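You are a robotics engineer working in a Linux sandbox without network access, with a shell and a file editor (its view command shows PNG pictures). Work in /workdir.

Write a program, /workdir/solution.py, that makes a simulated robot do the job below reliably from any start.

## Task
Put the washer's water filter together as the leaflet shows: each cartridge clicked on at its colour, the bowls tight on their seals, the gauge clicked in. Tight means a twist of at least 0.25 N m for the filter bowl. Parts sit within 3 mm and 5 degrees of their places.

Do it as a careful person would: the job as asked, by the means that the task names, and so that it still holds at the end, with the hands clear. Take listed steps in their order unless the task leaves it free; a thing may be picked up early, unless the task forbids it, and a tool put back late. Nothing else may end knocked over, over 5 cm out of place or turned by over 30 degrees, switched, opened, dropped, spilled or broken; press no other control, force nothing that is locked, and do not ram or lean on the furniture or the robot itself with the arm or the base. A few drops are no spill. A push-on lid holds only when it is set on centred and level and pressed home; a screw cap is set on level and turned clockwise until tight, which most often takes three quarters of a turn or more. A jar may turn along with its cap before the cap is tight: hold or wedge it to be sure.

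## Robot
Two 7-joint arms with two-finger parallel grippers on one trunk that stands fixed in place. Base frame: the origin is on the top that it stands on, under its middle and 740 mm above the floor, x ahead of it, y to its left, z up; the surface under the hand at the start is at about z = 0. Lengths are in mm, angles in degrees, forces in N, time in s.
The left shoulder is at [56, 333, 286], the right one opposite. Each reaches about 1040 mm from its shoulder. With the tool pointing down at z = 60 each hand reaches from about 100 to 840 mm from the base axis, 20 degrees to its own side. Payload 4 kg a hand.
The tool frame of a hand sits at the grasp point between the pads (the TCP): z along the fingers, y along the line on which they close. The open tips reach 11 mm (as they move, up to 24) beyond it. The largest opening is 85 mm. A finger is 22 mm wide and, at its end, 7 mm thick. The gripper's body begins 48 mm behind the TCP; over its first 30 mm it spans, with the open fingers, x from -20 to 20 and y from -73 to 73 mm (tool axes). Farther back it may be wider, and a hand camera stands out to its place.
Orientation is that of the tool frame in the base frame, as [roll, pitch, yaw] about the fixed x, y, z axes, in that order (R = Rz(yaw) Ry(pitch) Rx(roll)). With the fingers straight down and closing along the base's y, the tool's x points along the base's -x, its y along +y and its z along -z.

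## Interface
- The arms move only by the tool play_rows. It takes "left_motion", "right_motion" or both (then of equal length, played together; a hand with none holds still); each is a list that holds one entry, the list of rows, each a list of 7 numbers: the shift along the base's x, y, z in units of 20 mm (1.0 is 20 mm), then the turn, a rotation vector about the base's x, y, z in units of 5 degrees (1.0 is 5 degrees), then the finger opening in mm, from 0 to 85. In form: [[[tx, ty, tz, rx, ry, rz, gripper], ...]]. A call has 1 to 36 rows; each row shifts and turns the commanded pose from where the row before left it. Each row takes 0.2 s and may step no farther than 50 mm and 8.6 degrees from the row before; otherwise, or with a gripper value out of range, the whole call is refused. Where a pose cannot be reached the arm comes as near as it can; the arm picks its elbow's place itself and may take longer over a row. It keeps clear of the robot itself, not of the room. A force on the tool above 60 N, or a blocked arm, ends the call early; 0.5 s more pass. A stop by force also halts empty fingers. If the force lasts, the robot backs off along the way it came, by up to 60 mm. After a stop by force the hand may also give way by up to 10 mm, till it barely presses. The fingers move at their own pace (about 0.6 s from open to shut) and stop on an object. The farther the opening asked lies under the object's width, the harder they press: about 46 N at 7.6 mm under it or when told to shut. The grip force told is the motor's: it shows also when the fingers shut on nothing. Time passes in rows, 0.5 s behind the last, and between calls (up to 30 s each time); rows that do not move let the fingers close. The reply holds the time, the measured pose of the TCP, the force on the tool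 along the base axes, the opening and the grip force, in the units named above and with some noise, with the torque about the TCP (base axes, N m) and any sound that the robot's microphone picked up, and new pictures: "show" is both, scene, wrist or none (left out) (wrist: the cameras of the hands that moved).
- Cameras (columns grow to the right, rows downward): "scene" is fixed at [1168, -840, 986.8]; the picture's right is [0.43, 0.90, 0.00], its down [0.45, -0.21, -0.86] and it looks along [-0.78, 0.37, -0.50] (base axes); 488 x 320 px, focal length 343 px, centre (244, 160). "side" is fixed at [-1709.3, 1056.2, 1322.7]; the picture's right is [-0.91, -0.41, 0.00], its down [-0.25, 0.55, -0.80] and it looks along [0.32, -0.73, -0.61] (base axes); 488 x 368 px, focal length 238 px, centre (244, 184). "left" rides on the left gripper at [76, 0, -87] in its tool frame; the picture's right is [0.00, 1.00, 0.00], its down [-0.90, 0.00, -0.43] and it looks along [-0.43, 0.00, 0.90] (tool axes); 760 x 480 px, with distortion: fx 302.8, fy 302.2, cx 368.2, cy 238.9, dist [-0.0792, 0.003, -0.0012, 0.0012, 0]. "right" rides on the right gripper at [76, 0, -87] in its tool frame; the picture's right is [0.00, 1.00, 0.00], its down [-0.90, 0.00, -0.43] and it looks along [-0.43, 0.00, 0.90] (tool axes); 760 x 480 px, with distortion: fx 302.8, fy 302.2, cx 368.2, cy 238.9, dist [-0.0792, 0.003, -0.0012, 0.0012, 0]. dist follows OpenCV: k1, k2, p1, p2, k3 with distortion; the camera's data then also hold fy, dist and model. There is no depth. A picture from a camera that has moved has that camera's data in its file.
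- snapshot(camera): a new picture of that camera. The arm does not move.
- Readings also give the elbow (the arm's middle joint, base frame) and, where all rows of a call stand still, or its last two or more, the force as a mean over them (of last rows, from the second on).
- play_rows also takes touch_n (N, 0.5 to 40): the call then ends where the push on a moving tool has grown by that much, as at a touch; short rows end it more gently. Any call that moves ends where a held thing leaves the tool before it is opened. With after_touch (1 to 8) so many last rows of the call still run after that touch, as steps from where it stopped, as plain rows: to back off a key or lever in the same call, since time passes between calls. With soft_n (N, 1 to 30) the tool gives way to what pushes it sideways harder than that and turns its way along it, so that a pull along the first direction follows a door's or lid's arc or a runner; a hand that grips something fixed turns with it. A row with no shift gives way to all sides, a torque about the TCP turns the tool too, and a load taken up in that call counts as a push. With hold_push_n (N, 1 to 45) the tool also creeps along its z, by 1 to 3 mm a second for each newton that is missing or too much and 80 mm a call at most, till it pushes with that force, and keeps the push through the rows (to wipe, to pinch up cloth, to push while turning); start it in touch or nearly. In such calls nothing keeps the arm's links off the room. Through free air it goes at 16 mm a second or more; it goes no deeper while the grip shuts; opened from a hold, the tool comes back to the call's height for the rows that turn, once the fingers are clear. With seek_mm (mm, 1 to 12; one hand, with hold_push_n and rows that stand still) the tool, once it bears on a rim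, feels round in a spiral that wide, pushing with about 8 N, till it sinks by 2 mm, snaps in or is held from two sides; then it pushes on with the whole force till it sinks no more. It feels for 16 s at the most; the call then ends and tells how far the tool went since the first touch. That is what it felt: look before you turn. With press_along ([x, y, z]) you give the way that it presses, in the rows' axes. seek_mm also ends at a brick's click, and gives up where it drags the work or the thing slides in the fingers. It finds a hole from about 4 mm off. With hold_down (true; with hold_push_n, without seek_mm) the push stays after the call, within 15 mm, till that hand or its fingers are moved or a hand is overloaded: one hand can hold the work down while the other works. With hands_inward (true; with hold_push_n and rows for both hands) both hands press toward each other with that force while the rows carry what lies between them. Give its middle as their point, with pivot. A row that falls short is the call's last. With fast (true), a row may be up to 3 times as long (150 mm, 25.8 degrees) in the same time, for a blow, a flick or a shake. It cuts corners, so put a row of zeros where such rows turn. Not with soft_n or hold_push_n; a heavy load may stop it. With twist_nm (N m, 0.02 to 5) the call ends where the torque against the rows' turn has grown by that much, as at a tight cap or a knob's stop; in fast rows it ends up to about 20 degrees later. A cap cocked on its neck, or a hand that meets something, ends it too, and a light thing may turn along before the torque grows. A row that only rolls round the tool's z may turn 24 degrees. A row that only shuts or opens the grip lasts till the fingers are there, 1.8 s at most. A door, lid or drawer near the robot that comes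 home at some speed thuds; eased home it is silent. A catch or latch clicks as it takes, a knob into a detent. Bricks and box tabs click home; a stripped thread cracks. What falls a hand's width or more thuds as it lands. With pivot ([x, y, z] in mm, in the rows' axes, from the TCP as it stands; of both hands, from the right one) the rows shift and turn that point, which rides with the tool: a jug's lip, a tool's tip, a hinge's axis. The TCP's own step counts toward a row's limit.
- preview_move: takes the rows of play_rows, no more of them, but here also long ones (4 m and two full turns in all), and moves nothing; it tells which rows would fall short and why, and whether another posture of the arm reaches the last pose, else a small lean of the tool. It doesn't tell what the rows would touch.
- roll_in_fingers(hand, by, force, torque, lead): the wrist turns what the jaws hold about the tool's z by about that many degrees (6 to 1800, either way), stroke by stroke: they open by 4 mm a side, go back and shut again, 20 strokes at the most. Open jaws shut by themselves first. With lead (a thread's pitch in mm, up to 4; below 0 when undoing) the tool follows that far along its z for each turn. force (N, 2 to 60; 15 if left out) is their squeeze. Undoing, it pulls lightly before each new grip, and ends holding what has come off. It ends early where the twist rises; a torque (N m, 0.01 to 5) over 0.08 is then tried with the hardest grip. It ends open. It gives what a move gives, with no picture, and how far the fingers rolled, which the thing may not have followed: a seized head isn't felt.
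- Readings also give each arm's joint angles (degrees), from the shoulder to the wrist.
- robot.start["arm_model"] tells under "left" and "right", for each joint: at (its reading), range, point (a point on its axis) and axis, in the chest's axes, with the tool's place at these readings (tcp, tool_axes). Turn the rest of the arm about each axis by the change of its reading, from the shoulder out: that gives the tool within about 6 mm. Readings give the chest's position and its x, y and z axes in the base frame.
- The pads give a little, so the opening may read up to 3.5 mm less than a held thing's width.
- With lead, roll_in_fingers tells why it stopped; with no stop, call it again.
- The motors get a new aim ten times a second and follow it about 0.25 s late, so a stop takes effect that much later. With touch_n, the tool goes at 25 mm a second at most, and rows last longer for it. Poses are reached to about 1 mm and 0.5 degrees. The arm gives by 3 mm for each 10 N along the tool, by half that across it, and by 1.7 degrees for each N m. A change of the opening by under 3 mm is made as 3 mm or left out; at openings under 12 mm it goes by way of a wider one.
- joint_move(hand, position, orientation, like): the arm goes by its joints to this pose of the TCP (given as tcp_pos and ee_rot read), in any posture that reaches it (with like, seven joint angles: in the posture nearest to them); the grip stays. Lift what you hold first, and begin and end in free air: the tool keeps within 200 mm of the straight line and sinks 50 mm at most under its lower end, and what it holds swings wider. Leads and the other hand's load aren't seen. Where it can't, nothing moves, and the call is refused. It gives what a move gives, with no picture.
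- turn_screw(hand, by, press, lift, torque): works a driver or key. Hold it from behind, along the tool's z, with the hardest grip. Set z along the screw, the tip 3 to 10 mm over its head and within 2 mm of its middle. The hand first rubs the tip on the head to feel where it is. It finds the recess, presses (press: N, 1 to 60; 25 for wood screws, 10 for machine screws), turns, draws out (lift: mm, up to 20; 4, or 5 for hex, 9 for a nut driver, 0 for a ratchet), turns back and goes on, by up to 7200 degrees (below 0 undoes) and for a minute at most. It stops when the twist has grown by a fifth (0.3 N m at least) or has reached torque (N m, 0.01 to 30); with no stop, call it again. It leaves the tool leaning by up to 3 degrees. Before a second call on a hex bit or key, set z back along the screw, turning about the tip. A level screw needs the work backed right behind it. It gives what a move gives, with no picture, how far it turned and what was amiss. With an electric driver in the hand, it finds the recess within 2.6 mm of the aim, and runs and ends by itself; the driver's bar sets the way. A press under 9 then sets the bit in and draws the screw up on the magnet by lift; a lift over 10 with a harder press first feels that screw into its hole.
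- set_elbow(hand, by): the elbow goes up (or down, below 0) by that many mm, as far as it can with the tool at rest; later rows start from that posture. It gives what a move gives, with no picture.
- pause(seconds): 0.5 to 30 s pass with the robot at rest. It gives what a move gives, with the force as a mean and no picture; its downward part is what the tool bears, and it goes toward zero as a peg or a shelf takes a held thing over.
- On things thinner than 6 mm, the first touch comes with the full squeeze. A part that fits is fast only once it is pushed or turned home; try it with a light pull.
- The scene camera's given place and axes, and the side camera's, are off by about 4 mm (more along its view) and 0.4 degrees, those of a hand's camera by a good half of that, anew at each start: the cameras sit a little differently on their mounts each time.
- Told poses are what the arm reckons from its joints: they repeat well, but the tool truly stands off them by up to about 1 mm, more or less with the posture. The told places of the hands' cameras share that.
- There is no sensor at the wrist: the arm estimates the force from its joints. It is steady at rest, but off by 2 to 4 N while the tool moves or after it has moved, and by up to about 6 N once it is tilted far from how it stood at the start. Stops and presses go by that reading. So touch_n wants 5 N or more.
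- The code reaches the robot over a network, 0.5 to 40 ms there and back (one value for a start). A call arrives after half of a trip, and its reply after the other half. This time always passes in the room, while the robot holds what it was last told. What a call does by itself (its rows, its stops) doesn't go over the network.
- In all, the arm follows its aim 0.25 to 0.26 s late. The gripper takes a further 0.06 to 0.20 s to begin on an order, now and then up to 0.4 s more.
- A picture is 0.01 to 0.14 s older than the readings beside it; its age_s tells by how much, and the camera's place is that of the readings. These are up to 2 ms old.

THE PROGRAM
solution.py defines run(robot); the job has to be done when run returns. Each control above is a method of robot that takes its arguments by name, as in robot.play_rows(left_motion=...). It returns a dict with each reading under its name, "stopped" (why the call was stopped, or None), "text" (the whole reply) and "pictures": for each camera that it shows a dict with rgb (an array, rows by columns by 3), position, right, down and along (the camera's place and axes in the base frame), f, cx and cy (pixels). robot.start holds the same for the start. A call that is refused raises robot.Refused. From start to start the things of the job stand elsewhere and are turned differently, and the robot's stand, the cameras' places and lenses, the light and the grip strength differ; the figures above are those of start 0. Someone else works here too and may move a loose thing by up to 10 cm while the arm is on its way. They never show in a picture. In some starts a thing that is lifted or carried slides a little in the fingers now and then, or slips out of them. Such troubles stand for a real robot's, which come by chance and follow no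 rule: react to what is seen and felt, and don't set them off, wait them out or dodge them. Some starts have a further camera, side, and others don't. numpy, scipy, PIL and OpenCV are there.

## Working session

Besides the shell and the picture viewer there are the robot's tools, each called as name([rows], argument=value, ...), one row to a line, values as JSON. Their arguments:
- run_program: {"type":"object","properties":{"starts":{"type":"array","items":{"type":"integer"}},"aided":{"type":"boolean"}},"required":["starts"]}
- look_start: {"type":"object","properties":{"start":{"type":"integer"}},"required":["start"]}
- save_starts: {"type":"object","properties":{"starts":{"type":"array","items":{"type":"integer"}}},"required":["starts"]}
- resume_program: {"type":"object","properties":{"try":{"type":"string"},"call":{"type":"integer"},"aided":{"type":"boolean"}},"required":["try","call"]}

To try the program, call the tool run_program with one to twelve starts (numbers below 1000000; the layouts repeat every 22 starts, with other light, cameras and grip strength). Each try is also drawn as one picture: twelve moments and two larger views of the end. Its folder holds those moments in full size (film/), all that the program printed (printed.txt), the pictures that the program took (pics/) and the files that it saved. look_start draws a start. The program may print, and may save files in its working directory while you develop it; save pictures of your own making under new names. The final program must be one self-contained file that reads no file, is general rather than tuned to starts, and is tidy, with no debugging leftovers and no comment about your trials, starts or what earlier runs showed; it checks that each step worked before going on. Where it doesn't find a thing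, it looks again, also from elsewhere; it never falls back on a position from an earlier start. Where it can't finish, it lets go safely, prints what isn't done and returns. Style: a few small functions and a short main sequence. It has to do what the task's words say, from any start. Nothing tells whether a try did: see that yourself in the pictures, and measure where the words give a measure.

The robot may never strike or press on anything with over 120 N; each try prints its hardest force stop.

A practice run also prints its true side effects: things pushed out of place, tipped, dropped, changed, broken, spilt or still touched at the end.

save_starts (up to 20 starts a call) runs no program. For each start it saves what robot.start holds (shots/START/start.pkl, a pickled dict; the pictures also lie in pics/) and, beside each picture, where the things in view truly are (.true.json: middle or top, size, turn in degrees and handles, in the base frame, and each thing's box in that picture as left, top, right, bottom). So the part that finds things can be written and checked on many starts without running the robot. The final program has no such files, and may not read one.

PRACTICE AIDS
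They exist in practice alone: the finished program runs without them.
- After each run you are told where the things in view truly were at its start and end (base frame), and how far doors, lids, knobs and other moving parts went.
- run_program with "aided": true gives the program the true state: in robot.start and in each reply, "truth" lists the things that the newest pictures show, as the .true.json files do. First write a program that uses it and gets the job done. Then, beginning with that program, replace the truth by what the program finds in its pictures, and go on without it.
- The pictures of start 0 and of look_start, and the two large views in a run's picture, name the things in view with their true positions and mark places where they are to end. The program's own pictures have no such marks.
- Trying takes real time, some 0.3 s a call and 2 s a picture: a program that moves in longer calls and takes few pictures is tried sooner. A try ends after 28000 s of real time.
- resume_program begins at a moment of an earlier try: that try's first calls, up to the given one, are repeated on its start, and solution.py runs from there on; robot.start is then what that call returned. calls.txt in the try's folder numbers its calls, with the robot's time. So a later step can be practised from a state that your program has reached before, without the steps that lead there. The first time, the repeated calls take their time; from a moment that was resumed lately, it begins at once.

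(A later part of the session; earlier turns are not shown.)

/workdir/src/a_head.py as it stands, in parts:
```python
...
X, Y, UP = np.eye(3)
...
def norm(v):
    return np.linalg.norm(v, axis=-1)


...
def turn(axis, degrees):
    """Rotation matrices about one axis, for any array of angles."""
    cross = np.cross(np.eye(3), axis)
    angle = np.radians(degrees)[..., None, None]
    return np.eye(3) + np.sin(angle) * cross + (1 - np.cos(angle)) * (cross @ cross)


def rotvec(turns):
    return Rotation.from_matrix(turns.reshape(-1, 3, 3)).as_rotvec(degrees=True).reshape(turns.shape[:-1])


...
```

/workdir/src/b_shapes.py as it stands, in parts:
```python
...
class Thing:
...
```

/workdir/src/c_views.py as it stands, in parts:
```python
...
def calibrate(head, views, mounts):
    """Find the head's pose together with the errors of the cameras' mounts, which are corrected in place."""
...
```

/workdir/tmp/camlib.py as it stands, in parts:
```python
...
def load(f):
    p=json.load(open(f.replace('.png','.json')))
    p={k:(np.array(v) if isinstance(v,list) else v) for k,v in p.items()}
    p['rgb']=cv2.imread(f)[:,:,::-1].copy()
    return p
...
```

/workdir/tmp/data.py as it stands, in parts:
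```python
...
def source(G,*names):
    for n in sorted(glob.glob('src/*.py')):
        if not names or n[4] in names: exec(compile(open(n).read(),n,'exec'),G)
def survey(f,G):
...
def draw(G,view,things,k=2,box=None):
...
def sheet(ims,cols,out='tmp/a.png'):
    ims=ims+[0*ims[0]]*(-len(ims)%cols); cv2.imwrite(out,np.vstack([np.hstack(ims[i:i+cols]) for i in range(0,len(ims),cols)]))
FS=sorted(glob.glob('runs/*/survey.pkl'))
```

```bash
cd /workdir && cat src/c_views.py src/d_search.py
```

```text
# ---------------------------------------------------------------- measuring in pictures

class View:
    """A picture of a hand camera. mount is that camera's error (shift and turn), shared by its pictures."""

    def __init__(self, picture, mount, hand):
        self.lens, self.mount = picture, mount
        u, _, v = np.linalg.svd([picture["right"], picture["down"], picture["along"]])
        self.told_axes = (u @ v).T
        self.tones = np.log(cv2.GaussianBlur(np.float32(picture["rgb"]), (0, 0), 0.7) + 4)
        self.clear = np.zeros(self.tones.shape[:2], np.float32)
        self.clear[3:-3, 3:-3] = 1
        shell = unit(lattice(*[(-2, -1, 1, 2)] * 3))
        for ball in hand:
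            points = ball[:3] + ball[3] * shell
            if (unit(points - self.eye) @ self.axes[:, 2] > 0.25).all():
                cv2.fillConvexPoly(self.clear, cv2.convexHull(np.int32(self.project(points))), 0)

    @property
    def eye(self):
        return self.lens["position"] + self.told_axes @ self.mount[:3]

    @property
    def axes(self):
        return self.told_axes @ from_rotvec(self.mount[3:])

    def project(self, points):
        lens, local = self.lens, (points - self.eye.astype(points.dtype)) @ self.axes.astype(points.dtype)
        x, y = (np.clip(local[..., i] / np.maximum(local[..., 2], 1), -1.9, 1.9) for i in (0, 1))
        k1, k2, p1, p2, k3 = map(float, lens.get("dist", np.zeros(5)))
        r = x * x + y * y
        gain = 1 + r * (k1 + r * (k2 + r * k3))
        u = lens["f"] * (x * gain + 2 * p1 * x * y + p2 * (r + 2 * x * x)) + lens["cx"]
        v = lens.get("fy", lens["f"]) * (y * gain + p1 * (r + 2 * y * y) + 2 * p2 * x * y) + lens["cy"]
        return np.stack([np.where(local[..., 2] > 1, u, -99), v], -1)

    def look_up(self, image, points):
        return sample(image, self.project(points))


def sample(image, pixels, method=cv2.INTER_LINEAR):
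    grid = np.float32(pixels).reshape(len(pixels), -1, 2)
    return cv2.remap(image, grid, None, method).reshape(pixels.shape[:-1] + image.shape[2:])


def trace(thing, view, reach):
    """Follow a thing's outline in a picture, up to reach mm to either side.

    Gives the points in view, how each moves across its edge (pixels per mm), how far off its edge
    was found (pixels) and how distinct that is (0 to 1).
    """
    edges = outline(thing.kind, (view.eye - thing.centre) @ thing.axes)
    points, outward, along = thing.at(edges[:, :3]), edges[:, 3:6] @ thing.axes.T, edges[:, 6:9] @ thing.axes.T
    pixels = view.project(points)
    rates = (view.project(points[:, None] + 0.1 * np.eye(3)) - pixels[:, None]) / 0.1
    normal = unit(apply(flipped(rates), along)[:, ::-1] * [1, -1])
    normal *= np.sign(dot(apply(rates, normal), outward))[:, None]
    steps = np.linspace(-1, 1, 33)
    offsets = steps * np.maximum(reach * view.lens["f"] / norm(points - view.eye), 2.5)[:, None]
    inner, outer = (sample(view.tones, pixels[:, None] + (offsets + side)[..., None] * normal[:, None], cv2.INTER_CUBIC)
                    for side in (-0.8, 0.8))
    tones = edges[:, None, 9:]
    contrast = np.where(tones.any(-1), dot(inner - outer, tones), 0.6 * norm(inner - outer))
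    contrast *= sample(view.clear, pixels[:, None] + offsets[..., None] * normal[:, None])
    best = (np.sqrt(np.maximum(contrast, 0)) * np.exp(-steps ** 2 / 2)).argmax(1)
    rows, seen = np.arange(len(best)), sample(view.clear, pixels) > 0.99
    distinct = np.clip(contrast[rows, best] / 0.06 - 0.3, 0, 1)
    return points[seen], apply(rates, normal)[seen], offsets[rows, best][seen], distinct[seen]


def leverage(points, rates, pivot):
    return np.c_[rates, np.radians(np.cross(points - pivot, rates))]


def robust_step(rates, misses, weights, scale, spread, so_far):
    """Least squares that discounts outliers and keeps so_far plus the step within its spread."""
    stiffness, step = 1 / np.square(spread), np.zeros(len(so_far))
    for _ in range(6):
        trust = rates.T * weights / (1 + ((misses - rates @ step) / scale) ** 2)
        step = np.linalg.solve(trust @ rates + np.diag(stiffness), trust @ misses - stiffness * so_far)
    return step


FREE, FLAT = (10, 10, 10, 10, 10, 10), (10, 10, 1e-3, 1e-3, 1e-3, 10)


def fit(thing, views, spread=FREE, basis=np.eye(3), reaches=(6, 5, 4, 3, 2, 2, 1.5)):
    """Move a thing till its outline lies on the edges in the pictures; its match tells how much of it does."""
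    moved, basis = np.zeros(6), np.kron(np.eye(2), basis)
    for reach in reaches:
        points, rates, misses, distinct = map(np.concatenate, zip(*(trace(thing, view, reach) for view in views)))
        scale = np.maximum(0.3 * reach * norm(rates), 0.6)
        step = robust_step(leverage(points, rates, thing.centre) @ basis, misses, distinct, scale, spread, moved)
        thing, moved = thing.moved(*(basis @ step).reshape(2, 3)), moved + step
    hits = distinct * (np.abs(misses) < np.maximum(norm(rates), 1))
    return replace(thing, match=hits.sum() / max(len(hits), 24))


def calibrate(head, views, mounts):
    """Find the head's pose together with the errors of the cameras' mounts, which are corrected in place."""
    spread = np.r_[FLAT, np.tile([2, 2, 4, 0.3, 0.3, 0.3], len(mounts))]
    for reach in (7, 6, 5, 4, 3, 2, 2, 1.5, 1.5):
        rows = []
        for view in views:
            points, rates, misses, distinct = trace(head, view, reach)
            own = -leverage(points, rates, view.eye) @ np.kron(np.eye(2), view.axes)
            rows.append(np.c_[leverage(points, rates, head.centre),
                              np.hstack([own * (mount is view.mount) for mount in mounts]), misses, distinct])
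        rows = np.vstack(rows)
        step = robust_step(rows[:, :-2], *rows[:, -2:].T, 0.35 * reach, spread, np.r_[np.zeros(6), np.ravel(mounts)])
        head = head.moved(step[:3], step[3:6])
        for mount, change in zip(mounts, step[6:].reshape(-1, 6)):
            mount += change
    return fit(head, views, FLAT, reaches=(1.5,))


# ---------------------------------------------------------------- finding things

CELL = 4
CORNER, CELLS = np.array([20.0, -720, 0]), (175, 340, 36)
CUES = ("red", "yellow", "wood", "dark", "white", "blue", "edges")


def ramp(value, low, high):
    return np.clip((value - low) / (high - low), 0, 1)


def table_tone(views):
    """The table's colour in one camera's pictures; all other colours are judged against it."""
    spots = lattice(range(100, 450, 10), range(-500, 450, 10), [0])
    tones = np.vstack([view.look_up(view.tones, spots)[view.look_up(view.clear, spots) == 1] for view in views])
    return np.median(tones - tones[:, 1:2], 0) + np.median(tones[:, 1])


def cue_maps(view, table):
    tones = view.tones - table
    light = tones[..., 1]
    warm, cool = tones[..., 0] - light, tones[..., 2] - light
    colour = np.hypot(warm - 0.05, cool)
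    bright = cv2.morphologyEx(tones[..., 0] - 2 * np.maximum(colour - 0.1, 0), cv2.MORPH_TOPHAT, np.ones((71, 71)))
    slope = np.hypot(*np.gradient(light))
    return np.dstack([ramp(tones @ RED, 0.15, 0.45), ramp(tones @ YELLOW, 0.45, 0.75), ramp(warm - cool, 0.2, 0.4),
                      ramp(-light - 1.5 * colour, 0.3, 0.65),
                      ramp(bright, 0.05, 0.3) * ramp(colour, 0.25, 0.12) * ramp(light, -0.1, 0.2),
                      ramp(tones @ BLUE, 0.2, 0.5), cv2.blur(ramp(slope, 0.015, 0.05), (3, 3))])


def cell_points():
    return np.float32(CORNER + CELL * np.moveaxis(np.indices(CELLS, np.float32), 0, -1))


def cue_volumes(views):
    """For each cue and each cell of the room above the table: in what share of the pictures it shows there."""
    points, total = cell_points(), np.zeros(CELLS + (len(CUES) + 1,), np.float32)
    for view in views:
        table = table_tone([other for other in views if other.mount is view.mount])
        maps = np.float32(np.dstack([cue_maps(view, table), np.ones_like(view.clear)]) * view.clear[..., None])
        total += view.look_up(maps, points)
    return {cue: total[..., i] / np.maximum(total[..., -1], 3) for i, cue in enumerate(CUES)}


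def tube(radius, heights, count=8):
    return np.vstack([radius * spokes(count) + height * UP for height in heights])


def lying(step, span=180):
    return frame(heading(np.arange(0, span, step)), UP)


def patterns(kind):
    """How a thing shows in the volumes: (cue, points that have it, points that lack it, stances, heights)."""
    upright = np.eye(3)[None]
    if kind == "head":
        body = np.vstack([lattice((-116, -42, 42, 116), (-28, -12, 12, 27), [36]), NECKS + [0, -28, 36]])
        rest = np.vstack([lattice((-128, 128), (-40, 25), [36]), lattice(range(-100, 101, 40), (-58, 46), [36]),
                          NECKS + LABEL + 14 * X, NECKS + LABEL - 14 * X])
        return [("blue", body, rest, turn(UP, np.arange(0, 360, 4)), (0, 0))]
    if kind == "leaflet":
        return [("edges", outline(kind, UP)[::2, :3], lattice([-12], range(-200, 201, 40), [0]),
                 turn(UP, np.arange(-36, 37, 3)), (0, 0))]
    if kind == "ring":
        tilted = frame(UP + np.vstack([0.35 * spokes(6), 0.9 * spokes(8)]), Y)
        return [("red", tube(25.5, [0], 16), np.vstack([tube(14, [0]), tube(36, [0])]), np.vstack([upright, tilted]), (0, 60))]
    if kind == "bowl":
        collar = tube(26, [-38], 12)
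        return [("blue", collar + 38 * UP, tube(37, [0], 12), upright, (4, 60)),
                ("blue", collar + 38 * UP, np.vstack([tube(20, (-20, 20), 4), [36 * X, -36 * X]]), lying(12), (24, 70))]
    if kind == "gauge":
        return [("white", tube(10, [16.5]), tube(26, [16.5], 12), upright, (12, 60)),
                ("yellow", tube(2, (-12, -6, 0), 3), tube(14, [-10]), np.vstack([lying(20, 360), upright * [1, -1, -1]]), (12, 60))]
    cue = {"sediment": "white", "carbon": "dark", "resin": "yellow"}[kind]
    flanks = np.vstack([lattice((-25, 25), [0], (-30, -10, 10, 30)), lattice((-8, 8), [0], (-50, 50))])
    return [(cue, tube(9, (-28, 0, 28), 4), tube(26, (-28, 0, 28), 6), upright, (36, 100)),
            (cue, lattice((-9, 9), [0], (-32, -16, 0, 16, 32)), flanks, lying(12), (12, 72))]


def match_pattern(volume, inside, outside, stances, heights):
    """For each place on the table: the best score of the pattern, and its stance and height."""
    pad = int(norm(np.vstack([inside, outside])).max() / CELL) + 2
    padded = np.pad(np.moveaxis(volume, 2, 0), pad, "edge")
    low, high = np.array(heights) // CELL

    def mean(points):
        cells = np.int32(np.round(points / CELL)) + pad
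        return sum(padded[z + low:z + high + 1, x:x + CELLS[0], y:y + CELLS[1]] for x, y, z in cells) / len(cells)

    best, chosen, level = np.zeros((3,) + CELLS[:2])
    for index, stance in enumerate(stances):
        score = mean(inside @ stance.T) - mean(outside @ stance.T)
        better = score.max(0) > best
        best[better], chosen[better], level[better] = score[:, better].max(0), index, score[:, better].argmax(0) + low
    return best, np.int32(chosen), level


def candidates(kind, volumes, count):
    """The likeliest poses of a thing; match holds the pattern's score."""
    found = []
    for cue, inside, outside, stances, heights in patterns(kind):
        best, chosen, level = match_pattern(volumes[cue], inside, outside, stances, heights)
        peaks = np.argwhere((best == ndimage.maximum_filter(best, 7)) & (best > 0.12))
        for x, y in sorted(peaks, key=lambda peak: -best[tuple(peak)])[:count]:
            found.append(Thing(kind, CORNER + CELL * np.array([x, y, level[x, y]]), stances[chosen[x, y]], best[x, y]))
    if kind == "bowl":
        found = [replace(way, centre=way.centre + 38 * way.axis) for collar in found for way in (collar, collar.reversed())]
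    return found
```

```bash
cd /workdir && cat src/e_arm.py src/f_motion.py
```

```text
# ---------------------------------------------------------------- the robot's body

CAMERA_AT = np.array([76.0, 0, -87])
MAST = [Cylinder(np.array([0.0, 0, 50]), UP, 62, 60), Box(np.array([-30.0, 0, 90]), np.eye(3), (90, 35, 30)),
        Rod(np.array([-30.0, 0, 100]), np.array([-115.0, 0, 900]), 30)]
DRYING_RACK = Box(np.array([720.0, 340, 900]), np.eye(3), (490, 120, 240))
ROOM = np.array([[-260, -760, 0], [760, 760, 900]])


def tip_reach(opening):
    """How far the fingertips stand out beyond the TCP; they swing on an arc."""
    return np.sqrt(57.15 ** 2 - (opening / 2 - 5.2) ** 2) - 32.8


def finger_balls(opening):
    """Balls (x, y, z, radius in the tool frame) that fill the two fingers."""
    balls = [(x, 4, 4, 4) for x in (-7, 0, 7)]
    balls += [(x, out, depth, radius) for x in (-5, 5) for out, depth, radius in
              ((6, 11, 6), (7, 19, 7), (7, 28, 7), (9, 37, 9), (21, 47, 12), (8, 52, 12))]
    return np.array([(x, side * (opening / 2 + out), tip_reach(opening) - depth, radius)
                     for side in (-1, 1) for x, out, depth, radius in balls])


def body_balls(opening):
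    """Balls that fill the gripper's linkage, its housing and its camera, with a margin."""
    balls = [(0, side * y, z, radius) for side in (-1, 1) for y, z, radius in
             ((34 + opening / 3, -50, 19), (52, -72, 21), (50, -90, 22), (22, -70, 23))]
    balls += [(x, y, -61, 13) for x in (-9, 9) for y in (-11, 11)]
    balls += [(0, 0, -102, 44), (0, 0, -140, 50), (-40, 0, -94, 22), (-40, 0, -114, 22),
              (50, 0, -106, 18), (78, -12, -94, 24), (78, 12, -94, 24), (62, -25, -155, 27), (62, 25, -155, 27)]
    return np.array(balls, float)


def hand_balls(opening):
    return np.vstack([finger_balls(opening), body_balls(opening)])


def mask_balls(opening):
    """Balls that cover what the hand hides of its own camera's picture."""
    linkage = [(x, side * y, z, radius) for x in (-8, 8) for side in (-1, 1) for y, z, radius in
               ((25 + opening * 0.45, -45, 11), (42 + opening / 5, -58, 12), (54, -72, 14), (10 + opening / 3, -52, 12))]
    palm = [(x, y, z, 13) for x, z in ((8, -58), (20, -74)) for y in (-24, -8, 8, 24)]
    return np.vstack([finger_balls(opening) + [0, 0, 0, 2], linkage, palm])


def balls_clearance(balls, places, turns, solids):
    return clearance(places[..., None, :] + balls[:, :3] @ flipped(turns), balls[:, 3], solids)


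def euler_zyz(turns, sign):
    middle = sign * np.arccos(np.clip(turns[..., 2, 2], -1, 1))
    first = np.arctan2(sign * turns[..., 1, 2], sign * turns[..., 0, 2])
    last = np.arctan2(sign * turns[..., 2, 1], -sign * turns[..., 2, 0])
    return np.degrees(np.stack([first, middle, last], -1))


class Chain:
    """Kinematics of one arm. Every method takes arrays of postures or poses."""

    def __init__(self, start, side):
        model, chest = start["arm_model"][side], np.array(start["chest axes"])
        self.at, self.limits = np.array(model["at"]), np.array(model["range"])
        self.points = np.array(model["point"]) @ chest + start["chest position"]
        self.axes = unit(np.array(model["axis"]) @ chest)
        self.tcp, self.tool = read_pose(start, side)
        points, axes, tcp, tool = self.forward(np.zeros(7))
        self.base = frame(UP, axes[1])
        self.signs = np.sign([axes[j] @ self.base[:, 1 if j % 2 else 2] for j in range(7)])
        self.shoulder = np.r_[points[0, :2], points[1, 2]]
        self.upper, self.fore, self.hand = np.diff([points[1, 2], points[3, 2], points[5, 2], tcp[2]])
        self.flange = self.base.T @ tool

    def forward(self, joints):
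        """Joint points, joint axes, TCP and tool frame."""
        total, shift, points, axes = np.eye(3), np.zeros(joints.shape[:-1] + (3,)), [], []
        for j in range(7):
            points.append(total @ self.points[j] + shift)
            total = total @ turn(self.axes[j], joints[..., j] - self.at[j])
            axes.append(total @ self.axes[j])
            shift = points[-1] - total @ self.points[j]
        return np.stack(points, -2), np.stack(axes, -2), total @ self.tcp + shift, total @ self.tool

    def follow(self, joints, place, tool):
        """The least change of posture that reaches a pose, and how far it still falls short."""
        for step in range(5):
            points, axes, tcp, now = self.forward(joints)
            error = np.concatenate([(place - tcp) / 300, np.radians(rotvec(tool @ flipped(now)))], -1)
            if step == 4:
                return joints, 300 * norm(error)
            rates = np.concatenate([np.cross(axes, tcp[..., None, :] - points) / 300, axes], -1)
            pull = np.linalg.solve(flipped(rates) @ rates + 1e-4 * np.eye(6), error[..., None])
            joints = joints + np.clip(np.degrees(rates @ pull)[..., 0], -20, 20)

    def postures(self, places, tools, swivels=range(-80, 81, 20)):
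        """Elbow-up postures for the poses, as (index of the pose, joint angles)."""
        reach = (places - self.hand * tools[:, :, 2] - self.shoulder) @ self.base
        bend = (dot(reach, reach) - self.upper ** 2 - self.fore ** 2) / (2 * self.upper * self.fore)
        index = np.flatnonzero(np.abs(bend) < 0.99)
        bend, line = np.degrees(np.arccos(bend[index])), unit(reach[index])
        inner = self.upper * UP + self.fore * turn(Y, bend) @ UP
        level = unit(np.cross(UP, line))
        found = []
        for swivel, lean in product(np.radians(swivels), (1, -1)):
            hinge = np.cos(swivel) * level + np.sin(swivel) * np.cross(line, level)
            upper = frame(line, hinge) @ flipped(frame(inner, Y))
            rest = flipped(self.base @ upper @ turn(Y, bend)) @ tools[index] @ self.flange.T
            found.append(np.c_[euler_zyz(upper, lean), bend, euler_zyz(rest, 1)] * self.signs)
        index, joints = np.tile(index, len(found)), np.vstack(found)
        keep = self.slack(joints) > 0
        return index[keep], joints[keep]

    def slack(self, joints):
        """Degrees left to the nearest joint limit; the stretched elbow counts as one."""
        room = np.minimum(joints - self.limits[:, 0], self.limits[:, 1] - joints)
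        return np.minimum(room.min(-1), np.abs(joints[..., 3]) - 12)

    def rods(self, joints):
        points, _, tcp, tool = self.forward(joints)
        camera = tcp + tool @ CAMERA_AT
        return [Rod(points[0] * [1, 1, 0], points[1], 70), Rod(points[1], points[3], 62),
                Rod(points[3], points[5], 58), Rod(points[5], tcp, 60), Rod(points[6], camera, 40)]

    def clearance(self, joints, solids, balls):
        """Least gap that the links, and the balls that ride on the tool, keep to the solids and the room."""
        points, _, tcp, tool = self.forward(joints)
        path = np.concatenate([points[..., [1, 3, 5], :], (tcp - 170 * tool[..., 2])[..., None, :]], -2)
        shares = np.linspace(0.2, 1, 5)[:, None]
        links = np.concatenate([path[..., [j], :] + shares * (path[..., [j + 1], :] - path[..., [j], :])
                                for j in range(3)], -2)
        centres = np.concatenate([links, tcp[..., None, :] + balls[:, :3] @ flipped(tool)], -2)
        radii = np.r_[np.repeat([62, 56, 50], 5), balls[:, 3]]
        column = Rod(self.shoulder * [1, 1, 0], self.shoulder, 60)
        own = (column.distance(centres) - radii)[..., 6:].min(-1)
        walls = (np.minimum(centres - ROOM[0], ROOM[1] - centres).min(-1) - radii).min(-1)
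        return np.minimum(clearance(centres, radii, solids), np.minimum(own, walls))


def read_pose(reply, side):
    turned = Rotation.from_euler("xyz", reply[side + "_ee_rot"], degrees=True)
    return np.array(reply[side + "_tcp_pos"], float), turned.as_matrix()


# ---------------------------------------------------------------- moving an arm

JOINT_WEIGHTS = np.array([1, 1.3, 1, 1, 0.6, 0.7, 0.3])


def find_route(start, goals, advance, rng):
    """Postures that lead to one of the goals. advance(a, b) tells how far the line from a to b is free."""
    def nearest(tree, joints):
        return tree[norm((np.array([path[-1] for path in tree]) - joints) * JOINT_WEIGHTS).argmin()]

    for goal in goals:
        if advance(start, goal) is goal:
            return [goal]
    trees = [[start]], [[goal] for goal in goals]
    for attempt in range(1200):
        near, far = trees[attempt % 2], trees[1 - attempt % 2]
        aim = near[rng.integers(len(near))][-1] + rng.normal(size=7) * rng.uniform(10, 50)
        path = nearest(near, aim)
        near.append(path + [advance(path[-1], aim)])
        path = nearest(far, near[-1][-1])
        far.append(path + [advance(path[-1], near[-1][-1])])
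        if far[-1][-1] is near[-1][-1]:
            rest, route = trees[0][-1][1:] + trees[1][-1][-2::-1], [start]
            while rest:
                skip = next((i for i in range(len(rest) - 1, 0, -1) if advance(route[-1], rest[i]) is rest[i]), 0)
                route, rest = route + [rest[skip]], rest[skip + 1:]
            return route[1:]
    raise Setback("no free way for the arm")


class Arm:
    """One arm with its gripper and its camera."""

    def __init__(self, robot, side):
        self.robot, self.side, self.chain = robot, side, Chain(robot.start, side)
        self.rng = np.random.default_rng(0)
        self.opening = 85
        self.read(robot.start)

    def read(self, reply):
        self.place, self.tool = read_pose(reply, self.side)
        self.joints, self.width, self.force, self.torque = (
            np.array(reply[f"{self.side}_{name}"]) for name in ("joint angles", "width", "contact_force", "ft_torque"))
        self.stopped, self.text = reply.get("stopped"), reply.get("text", "")

    def call(self, control, **arguments):
        try:
            self.read(control(**arguments))
        except self.robot.Refused as refusal:
            raise Setback(f"refused: {refusal}") from None

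    def play(self, shift, swing, count, **options):
        """Shift and turn the tool in so many equal rows."""
        row = [float(value) for value in (*shift / count / 20, *swing / count / 5, self.opening)]
        self.call(self.robot.play_rows, **{self.side + "_motion": [[row] * count]}, **options)

    def stay(self, count=2, **options):
        self.play(np.zeros(3), np.zeros(3), count, **options)

    def grip(self, opening):
        self.opening = opening
        self.stay()

    def move(self, place, tool=None, step=25, **options):
        """Go straight to a pose."""
        shift, swing = place - self.place, np.zeros(3) if tool is None else rotvec(tool @ self.tool.T)
        self.play(shift, swing, int(np.clip(np.ceil(max(norm(shift) / step, norm(swing) / 8)), 1, 36)), **options)

    def settle(self, place, tool, within=0.7):
        """Go straight to a pose through free air and take out what the arm misses it by."""
        for _ in range(3):
            self.move(place, tool)
            if self.stopped:
                raise Setback(self.stopped)
            if norm(place - self.place) < within:
                return

    def travel(self, goals, solids, balls):
        """Go by the joints to one of the postures, keeping the links and the balls clear of the solids."""
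        ends = np.vstack([self.joints, goals])
        gaps = self.chain.clearance(ends, solids, balls) - 3
        slack = min(self.chain.slack(ends).min(), 5)

        def advance(first, last):
            joints = np.linspace(first, last, int(np.abs(last - first).max() / 3) + 2)
            away = norm((joints[:, None] - ends) * JOINT_WEIGHTS)
            wanted = np.minimum((gaps + np.maximum(away - 12, 0) / 2).min(-1), 20)
            free = (self.chain.slack(joints) >= slack) & (self.chain.clearance(joints, solids, balls) > wanted)
            return last if free.all() else joints[max(free.argmin() - 3, 0)]

        for via in find_route(self.joints, list(goals), advance, self.rng):
            for joints in np.linspace(self.joints, via, int(np.abs(via - self.joints)[:6].max() / 45) + 2)[1:]:
                place, tool = self.chain.forward(joints)[2:]
                self.call(self.robot.joint_move, hand=self.side, position=place.tolist(), like=joints.tolist(),
                          orientation=Rotation.from_matrix(tool).as_euler("xyz", degrees=True).tolist())
                if self.stopped:
                    raise Setback(self.stopped)
```

```bash
cd /workdir && cat exp/collect.py tmp/data.py tmp/t7.py tmp/t6.py tmp/mock.py
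```

```text
import pickle, time
np.set_printoptions(precision=1, suppress=True, linewidth=200)
DOWN = np.diag([-1.0, 1.0, -1.0])
def reach(arm, place, tool, solids):
    _, js = arm.chain.postures(np.array([place], float), tool[None])
    b = hand_balls(85)
    sc = np.minimum(arm.chain.clearance(js, solids, b), 25) * 4 + np.minimum(arm.chain.slack(js), 15) * 2 - norm((js - arm.joints) * JOINT_WEIGHTS) / 3
    order = np.argsort(-sc)[:5]; order = order[sc[order] > sc.max() - 40]
    arm.travel(arm.chain.follow(js[order], np.array(place, float), tool)[0], solids, b)
def run(robot):
    L, R = Arm(robot, 'left'), Arm(robot, 'right')
    fixed = MAST + [DRYING_RACK, Box(np.array([-200., 770, 70]), np.eye(3), (570, 300, 70)), Box(np.array([140., 760, 150]), np.eye(3), (100, 240, 145)), Box(np.array([300., 0, 50]), np.eye(3), (300, 700, 80)), Box(np.array([630., 0, 130]), np.eye(3), (100, 700, 140))]
    out = [robot.start]
    reach(R, (330, -480, 260), DOWN, fixed + L.chain.rods(L.joints))
    for arm, other, views in ((L, R, [(300, 400, 0), (290, 230, 0), (250, 50, 0), (330, 50, 180), (350, 230, 180), (350, 400, 180)]),
                              (R, L, [(290, -480, 0), (280, -300, 0), (250, -110, 0), (330, -110, 180), (350, -300, 180), (350, -480, 180)])):
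        for x, y, yaw in views:
            reach(arm, (x, y, 250), turn(UP, yaw) @ DOWN, fixed + other.chain.rods(other.joints))
            out.append(robot.snapshot(camera=arm.side))
        if arm is L: reach(L, (420, 450, 240), DOWN, fixed + other.chain.rods(other.joints))
    for o in out[:1]: o['pictures'] = {k: v for k, v in o['pictures'].items() if k in ('left', 'right')}
    pickle.dump(out, open('survey.pkl', 'wb'))
import pickle,glob,numpy as np,cv2,sys,time
np.set_printoptions(precision=1,suppress=True,linewidth=200)
def source(G,*names):
    for n in sorted(glob.glob('src/*.py')):
        if not names or n[4] in names: exec(compile(open(n).read(),n,'exec'),G)
def survey(f,G):
    o=pickle.load(open(f,'rb')); T=[]
    for r in o:
        for t in r['truth']:
            if not any(t['name']==u['name'] and np.linalg.norm(np.subtract(t['centre'],u['centre']))<15 for u in T): T.append(t)
    M={'left':np.zeros(6),'right':np.zeros(6)}; V=[]
    for r in o[1:]:
        (c,p),=r['pictures'].items()
        A=np.array([p['right'],p['down'],p['along']]).T@np.array([[0,1,0],[-.9035,0,-.4286],[-.4286,0,.9035]]); tcp=p['position']-A@G['CAMERA_AT']
        b=G['mask_balls'](85); V.append(G['View'](p,M[c],np.c_[tcp+b[:,:3]@A.T,b[:,3]]))
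    return V,list(M.values()),T
def draw(G,view,things,k=2,box=None):
    im=view.lens['rgb'][:,:,::-1].copy(); im[view.clear<.5]=im[view.clear<.5]//2+np.uint8([0,0,60])
    im=cv2.resize(im,None,fx=k,fy=k,interpolation=cv2.INTER_CUBIC); us=[]
    for t in things:
        e=G['outline'](t.kind,(view.eye-t.centre)@t.axes); u=(view.project(t.at(e[:,:3]))+.5)*k; us.append(u)
        for a in u: cv2.circle(im,tuple(int(x) for x in a),1,(0,255,0),-1)
    if box:
        c=((us[0].min(0)+us[0].max(0))/2).astype(int); c=np.clip(c,0,[760*k,480*k]); im=cv2.copyMakeBorder(im,box,box,box,box,0)[c[1]+box//2:c[1]+box//2+box,c[0]+box//2:c[0]+box//2+box]
    return im[::-1,::-1].copy()
def sheet(ims,cols,out='tmp/a.png'):
    ims=ims+[0*ims[0]]*(-len(ims)%cols); cv2.imwrite(out,np.vstack([np.hstack(ims[i:i+cols]) for i in range(0,len(ims),cols)]))
FS=sorted(glob.glob('runs/*/survey.pkl'))
import sys; sys.path.insert(0,'tmp')
from data import *
G=globals(); source(G,*'abcde')
NAME={'ring':'seal ring','bowl':'filter bowl','gauge':'pressure gauge','head':'filter head','leaflet':'filter leaflet'}
for f in [FS[int(a)] for a in sys.argv[1].split(',')]:
    V,M,T=survey(f,G); t0=time.time(); vol=cue_volumes(V); t1=time.time()
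    hs=candidates('head',vol,2); h=calibrate(hs[0],V,M); print(f[5:-11],'head',[round(c.match,2) for c in hs],round(h.match,2),hs[0].centre-h.centre,round(t1-t0,1),round(time.time()-t1,1))
    vol=cue_volumes(V)
    sheet([cv2.resize(np.uint8(255*vol[c][::-1,::-1,z//4].clip(0,1)),None,fx=1.5,fy=1.5) for c,z in (('red',20),('yellow',20),('wood',8),('dark',20),('white',20),('white',40),('blue',32),('blue',12),('edges',0))],3)
    for kind in sys.argv[2].split(','):
        t0=time.time(); cs=candidates(kind,vol,5); out=[]
        for c in cs:
            g=fit(c,V,FLAT if kind=='leaflet' else FREE); ts=[t for t in T if t['name']==NAME.get(kind,kind+' cartridge')]; t=min(ts,key=lambda t:norm(g.centre-t['centre'])); e=g.centre-t['centre']
            out.append(f"{c.match:.2f}/{g.match:.2f}"+(f"*{e}" if norm(e)<12 or kind=='leaflet' else ''))
        print('  ',kind,' '.join(out),round(time.time()-t0,1))
import sys; sys.path.insert(0,'tmp')
from data import *
G=globals(); source(G,*'abce')
ims=[]
for f in FS:
    V,M,T=survey(f,G); t=[t for t in T if 'head' in t['name']][0]; R=turn(UP,t['yaw'])
    h0=Thing('head',np.array(t['centre'])*[1,1,0]+R@[0,29.5,0],R); t0=time.time()
    h=calibrate(h0,V,M); print(f[5:-11],h.centre-h0.centre,rotvec(h.axes@R.T),round(h.match,2),np.round(M,2).tolist(),round(time.time()-t0,1))
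    if f in (FS[0],FS[3]): ims+=[draw(G,V[2],[h],3,760),draw(G,V[9],[h],3,760)]
sheet(ims,2); sheet([draw(G,V[8],[h],1),draw(G,V[4],[h],1)],2,'tmp/b.png')
import pickle, numpy as np
from scipy.spatial.transform import Rotation as Rot
class Mock:
    class Refused(Exception): pass
    def __init__(s,i,G):
        s.start=pickle.load(open(f'shots/{i}/start.pkl','rb')); s.r=dict(s.start); s.C={h:G['Chain'](s.start,h) for h in('left','right')}; s.n=0; s.way=0
    def setq(s,h,q):
        p,t=s.C[h].forward(q)[2:]; s.way+=np.abs(q-s.r[h+'_joint angles'])[:6].max(); s.n+=1
        s.r.update({h+'_joint angles':q,h+'_tcp_pos':p,h+'_ee_rot':Rot.from_matrix(t).as_euler('xyz',degrees=True),'stopped':None}); return dict(s.r)
    def joint_move(s,hand,position,orientation,like): return s.setq(hand,np.array(like))
    def snapshot(s,camera): return {}
```

```bash
cd /workdir && nproc && free -g | head -2 && cat > tmp/t8.py <<'E'
import sys; sys.path.insert(0,'tmp')
from data import *
G=globals(); source(G,*'abcde')
V,M,T=survey(FS[3],G)
for t in T: print({k:v for k,v in t.items() if k not in('box',)})
sheet([cv2.resize(v.lens['rgb'][::-1,::-1,::-1],None,fx=.66,fy=.66,interpolation=cv2.INTER_AREA) for v in V],3)
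E
python3 tmp/t8.py | cut -c1-260
```

```text
2
               total        used        free      shared  buff/cache   available
Mem:               3           0           3           0           0           3
{'name': 'filter head', 'centre': [272.0, -81.0, 30.0], 'size': [276.0, 140.0, 60.0], 'yaw': -11.0, 'tilt': 0, 'foot_top_z': [0.0, 60.0]}
{'name': 'seal ring', 'centre': [238.0, 311.0, 19.0], 'size': [55.0, 55.0, 4.0], 'yaw': -87.0, 'tilt': 0, 'foot_top_z': [17.0, 21.0]}
{'name': 'seal ring', 'centre': [242.0, 239.0, 19.0], 'size': [55.0, 55.0, 4.0], 'yaw': -87.0, 'tilt': 0, 'foot_top_z': [17.0, 21.0]}
{'name': 'seal ring', 'centre': [247.0, 167.0, 19.0], 'size': [55.0, 55.0, 4.0], 'yaw': -87.0, 'tilt': 0, 'foot_top_z': [17.0, 21.0]}
{'name': 'sediment cartridge', 'centre': [332.0, 244.0, 47.0], 'size': [32.0, 32.0, 78.0], 'yaw': -87.0, 'tilt': 0, 'foot_top_z': [8.0, 86.0]}
{'name': 'filter bowl', 'centre': [365.0, -276.0, 35.0], 'size': [54.0, 54.0, 90.0], 'yaw': -98.0, 'tilt': 90, 'foot_top_z': [8.0, 62.0]}
{'name': 'carbon cartridge', 'centre': [349.0, 332.0, 24.0], 'size': [32.0, 32.0, 78.0], 'yaw': 157.0, 'tilt': 91, 'foot_top_z': [5.0, 44.0]}
{'name': 'filter bowl', 'centre': [341.0, -377.0, 35.0], 'size': [54.0, 54.0, 90.0], 'yaw': 16.0, 'tilt': 90, 'foot_top_z': [8.0, 62.0]}
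{'name': 'resin cartridge', 'centre': [367.0, 172.0, 24.0], 'size': [32.0, 32.0, 78.0], 'yaw': 108.0, 'tilt': 90, 'foot_top_z': [2.0, 47.0]}
{'name': 'filter bowl', 'centre': [144.0, -324.0, 27.0], 'size': [54.0, 54.0, 90.0], 'yaw': -179.0, 'tilt': 90, 'foot_top_z': [-4.0, 58.0]}
{'name': 'pressure gauge', 'centre': [261.0, -257.0, 25.0], 'size': [38.0, 38.0, 33.0], 'yaw': -176.0, 'tilt': 0, 'foot_top_z': [8.0, 41.0]}
{'name': 'blue shorts', 'centre': [539.0, -399.0, 33.0], 'corners': [[446.0, -325.0, 34.0], [501.0, -549.0, 2.0], [620.0, -523.0, 3.0], [593.0, -294.0, 1.0]], 'top_z': 115.0, 'own_corners': [[493.0, -389.0, 1.0], [502.0, -519.0, 1.0], [607.0, -517.0, 6.0], [63
{'name': 'filter leaflet', 'centre': [570.0, -50.0, 133.0], 'size': [420.0, 193.0, 265.0], 'yaw': -85.0, 'tilt': 0, 'foot_top_z': [0.0, 265.0]}
{'name': 'bowl board', 'centre': [276.0, -295.0, 11.0], 'size': [200.0, 180.0, 22.0], 'yaw': -89.0, 'tilt': 0, 'foot_top_z': [0.0, 22.0]}
{'name': 'seal board', 'centre': [287.0, 242.0, 9.0], 'size': [210.0, 180.0, 17.0], 'yaw': -87.0, 'tilt': 0, 'foot_top_z': [0.0, 17.0]}
{'name': 'iron', 'centre': [140.0, 770.0, 215.0], 'size': [280.0, 115.0, 151.0], 'yaw': 70.0, 'tilt': 0, 'foot_top_z': [139.0, 291.0], 'handles': [[143.0, 779.0, 268.0]]}
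{'name': 'folded red shorts', 'centre': [168.0, -58.0, -166.0], 'size': [317.0, 278.0, 16.0], 'yaw': -89.0, 'tilt': 0, 'foot_top_z': [-174.0, -158.0]}
{'name': 'iron heat dial', 'centre': [145.0, 784.0, 218.0], 'handles': [[145.0, 784.0, 219.0]], 'moves': 'turns', 'axis': [0.0, 0.0, -1.0], 'pivot': [145.0, 784.0, 213.0], 'now': 0.0, 'shut_open': [0.0, 270.0]}
```

View /workdir/tmp/a.png

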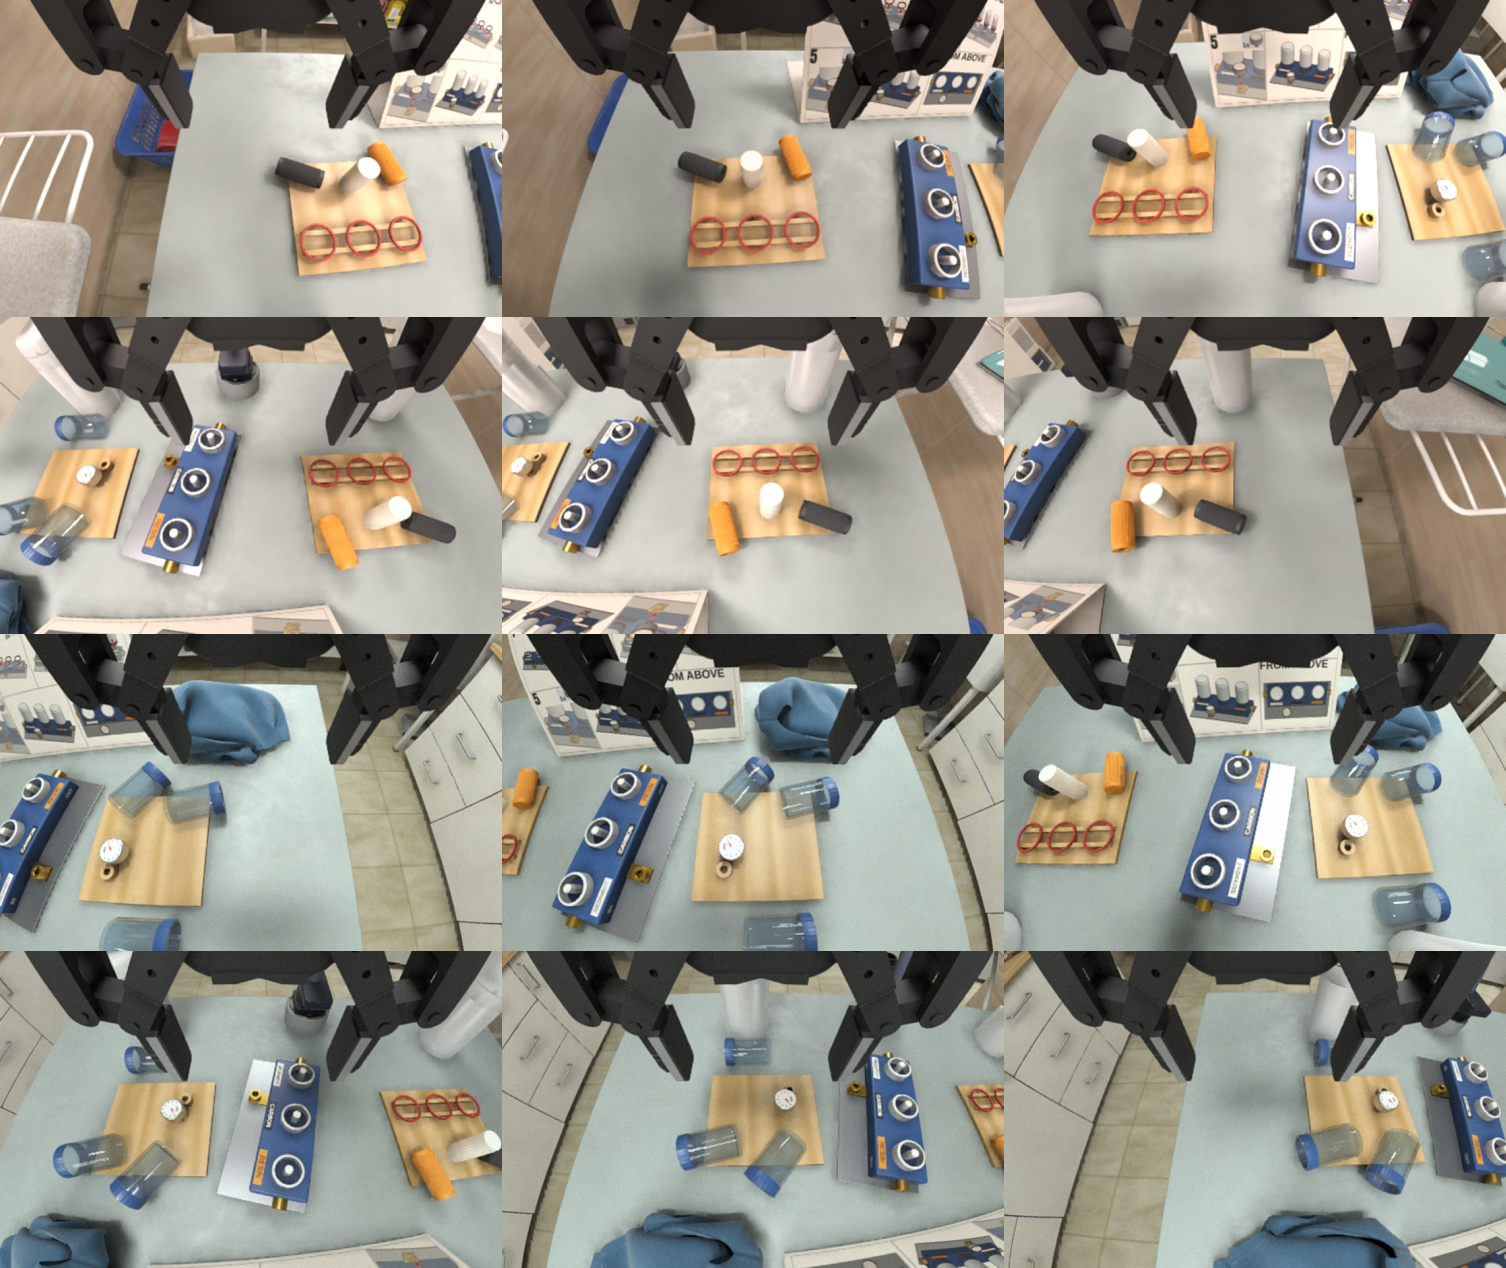

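```bash
cd /workdir && cat > tmp/lay.py <<'E'
import json,glob,numpy as np
def layout(i):
    T=[]
    for f in sorted(glob.glob(f'shots/{i}/pics/*.true.json')):
        d=json.load(open(f)); d=d if isinstance(d,list) else d.get('things',d)
        for t in d:
            if not any(t['name']==u['name'] and np.linalg.norm(np.subtract(t['centre'],u['centre']))<15 for u in T): T.append(t)
    return T
if __name__=='__main__':
    for i in range(11):
        T=layout(i); s=''
        for n in ('filter head','filter leaflet','seal board','bowl board','pressure gauge','blue shorts'):
            for t in T:
                if t['name']==n: s+=f" {n.split()[0][:4]}{n.split()[1][:1]} {int(t['centre'][0])},{int(t['centre'][1])}@{int(t.get('yaw',0))}"
        print(i,s, sum('cartridge' in t['name'] for t in T), sum('filter bowl'==t['name'] for t in T))
E
python3 tmp/lay.py; python3 -c "
import pickle
s=pickle.load(open('shots/0/start.pkl','rb')); print(s['arm_model']['left']['range'])"; ls runs/002_start0/pics | head -40
```

```text
0  filth 197,-90@-55 filtl 562,5@-92 sealb 298,191@-91 presg 210,-285@88 3 3
1  filth 205,-132@12 filtl 559,-134@-92 sealb 280,130@-88 presg 196,-355@-173 3 3
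2  filth 230,-39@-52 filtl 573,-9@-86 sealb 284,246@-87 presg 223,-287@21 3 3
3  filth 269,-25@-13 filtl 554,33@-93 sealb 307,264@-86 bowlb 311,-308@-105 presg 196,-313@78 3 3
4  filth 260,-1@-27 filtl 576,-19@-91 sealb 301,261@-98 presg 235,-228@25 3 3
5  filth 272,-81@-11 filtl 570,-50@-85 sealb 287,242@-87 bowlb 276,-295@-89 presg 261,-257@-176 blues 539,-399@0 3 3
6  filth 194,-82@84 filtl 574,-19@-87 sealb 285,195@-90 bowlb 286,-359@-87 presg 253,-279@-81 3 3
7  filth 233,-38@27 filtl 548,-53@-92 sealb 280,236@-91 presg 202,-345@25 3 3
8  filth 273,84@0 filtl 546,15@-84 sealb 281,313@-95 bowlb 285,-265@-90 presg 170,-216@-90 3 3
9  filth 210,-131@-17 filtl 582,-163@-89 sealb 285,145@-90 bowlb 323,-435@-90 presg 216,-358@80 blues 539,-499@0 3 3
10  filth 222,-48@-7 filtl 549,57@-88 sealb 297,257@-103 bowlb 271,-329@-85 presg 182,-247@-32 blues 539,-399@0 3 3
[[-175.0, 175.0], [-126.0, 126.0], [-175.0, 175.0], [2.0, 145.0], [-175.0, 175.0], [-117.0, 117.0], [-175.0, 175.0]]
000_left.json
000_left.png
000_right.json
000_right.png
000_scene.json
000_scene.png
000_side.json
000_side.png
003_right.json
003_right.png
006_right.json
006_right.png
008_right.json
008_right.png
010_right.json
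010_right.png
012_right.json
012_right.png
014_right.json
014_right.png
017_right.json
017_right.png
019_right.json
019_right.png
021_right.json
021_right.png
024_right.json
024_right.png
026_right.json
026_right.png
028_right.json
028_right.png
032_left.json
032_left.png
034_left.json
034_left.png
036_left.json
036_left.png
```

```bash
cd /workdir && cat > tmp/t8.py <<'E'
import sys; sys.path.insert(0,'tmp')
from data import *
G=globals(); source(G,*'abcde')
ims=[];cal={}
for i,f in enumerate(FS):
    V,M,T=survey(f,G); t=[t for t in T if 'head' in t['name']][0]; R=turn(UP,t['yaw'])
    h=calibrate(Thing('head',np.array(t['centre'])*[1,1,0]+R@[0,29.5,0],R),V,M); cal[f]=(h.centre,h.axes,M)
    t=[t for t in T if 'leaflet' in t['name']][0]; R=turn(UP,t['yaw']+90)
    l0=Thing('leaflet',np.array(t['centre'])*[1,1,0]+R@[-95,0,0],R)
    l=fit(l0,V,(10,10,3,1e-3,10,3),R,reaches=(10,8,6,5,4,3,2,2))
    print(f[5:-11],(l.centre-l0.centre)@R,rotvec(R.T@l.axes),round(l.match,2))
    if i in(0,3,5): ims+=[draw(G,V[k],[l],1) for k in (1,8)]
pickle.dump(cal,open('tmp/cal.pkl','wb'))
sheet(ims,2)
E
python3 tmp/t8.py | cut -c1-260
```

```text
011_start3 [-2.3 -0.9  5. ] [ 0.  -0.2 -0.1] 0.93
012_start1 [-1.4  0.2  5. ] [ 0.  -0.3 -0.1] 0.97
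012_start2 [-1.4  0.6  3.6] [ 0.  -0.9 -0.4] 0.93
012_start5 [-1.8  1.   5.1] [ 0.  -0.4 -0.2] 0.97
012_start9 [-1.1  0.5  5.3] [-0.  -0.3  0.1] 0.97
013_start10 [-1.2  1.   3.9] [ 0.  -0.5 -0.3] 0.73
013_start22 [-1.7  0.3  5.3] [-0.  -0.1  0.5] 0.95
013_start26 [-0.9 -0.8  5.5] [-0.   0.   0.3] 0.97
013_start30 [-2.   0.2  5.4] [ 0.   0.4 -0.5] 0.98
013_start6 [-1.5  0.1  5. ] [-0.  -0.5  0. ] 0.98
```

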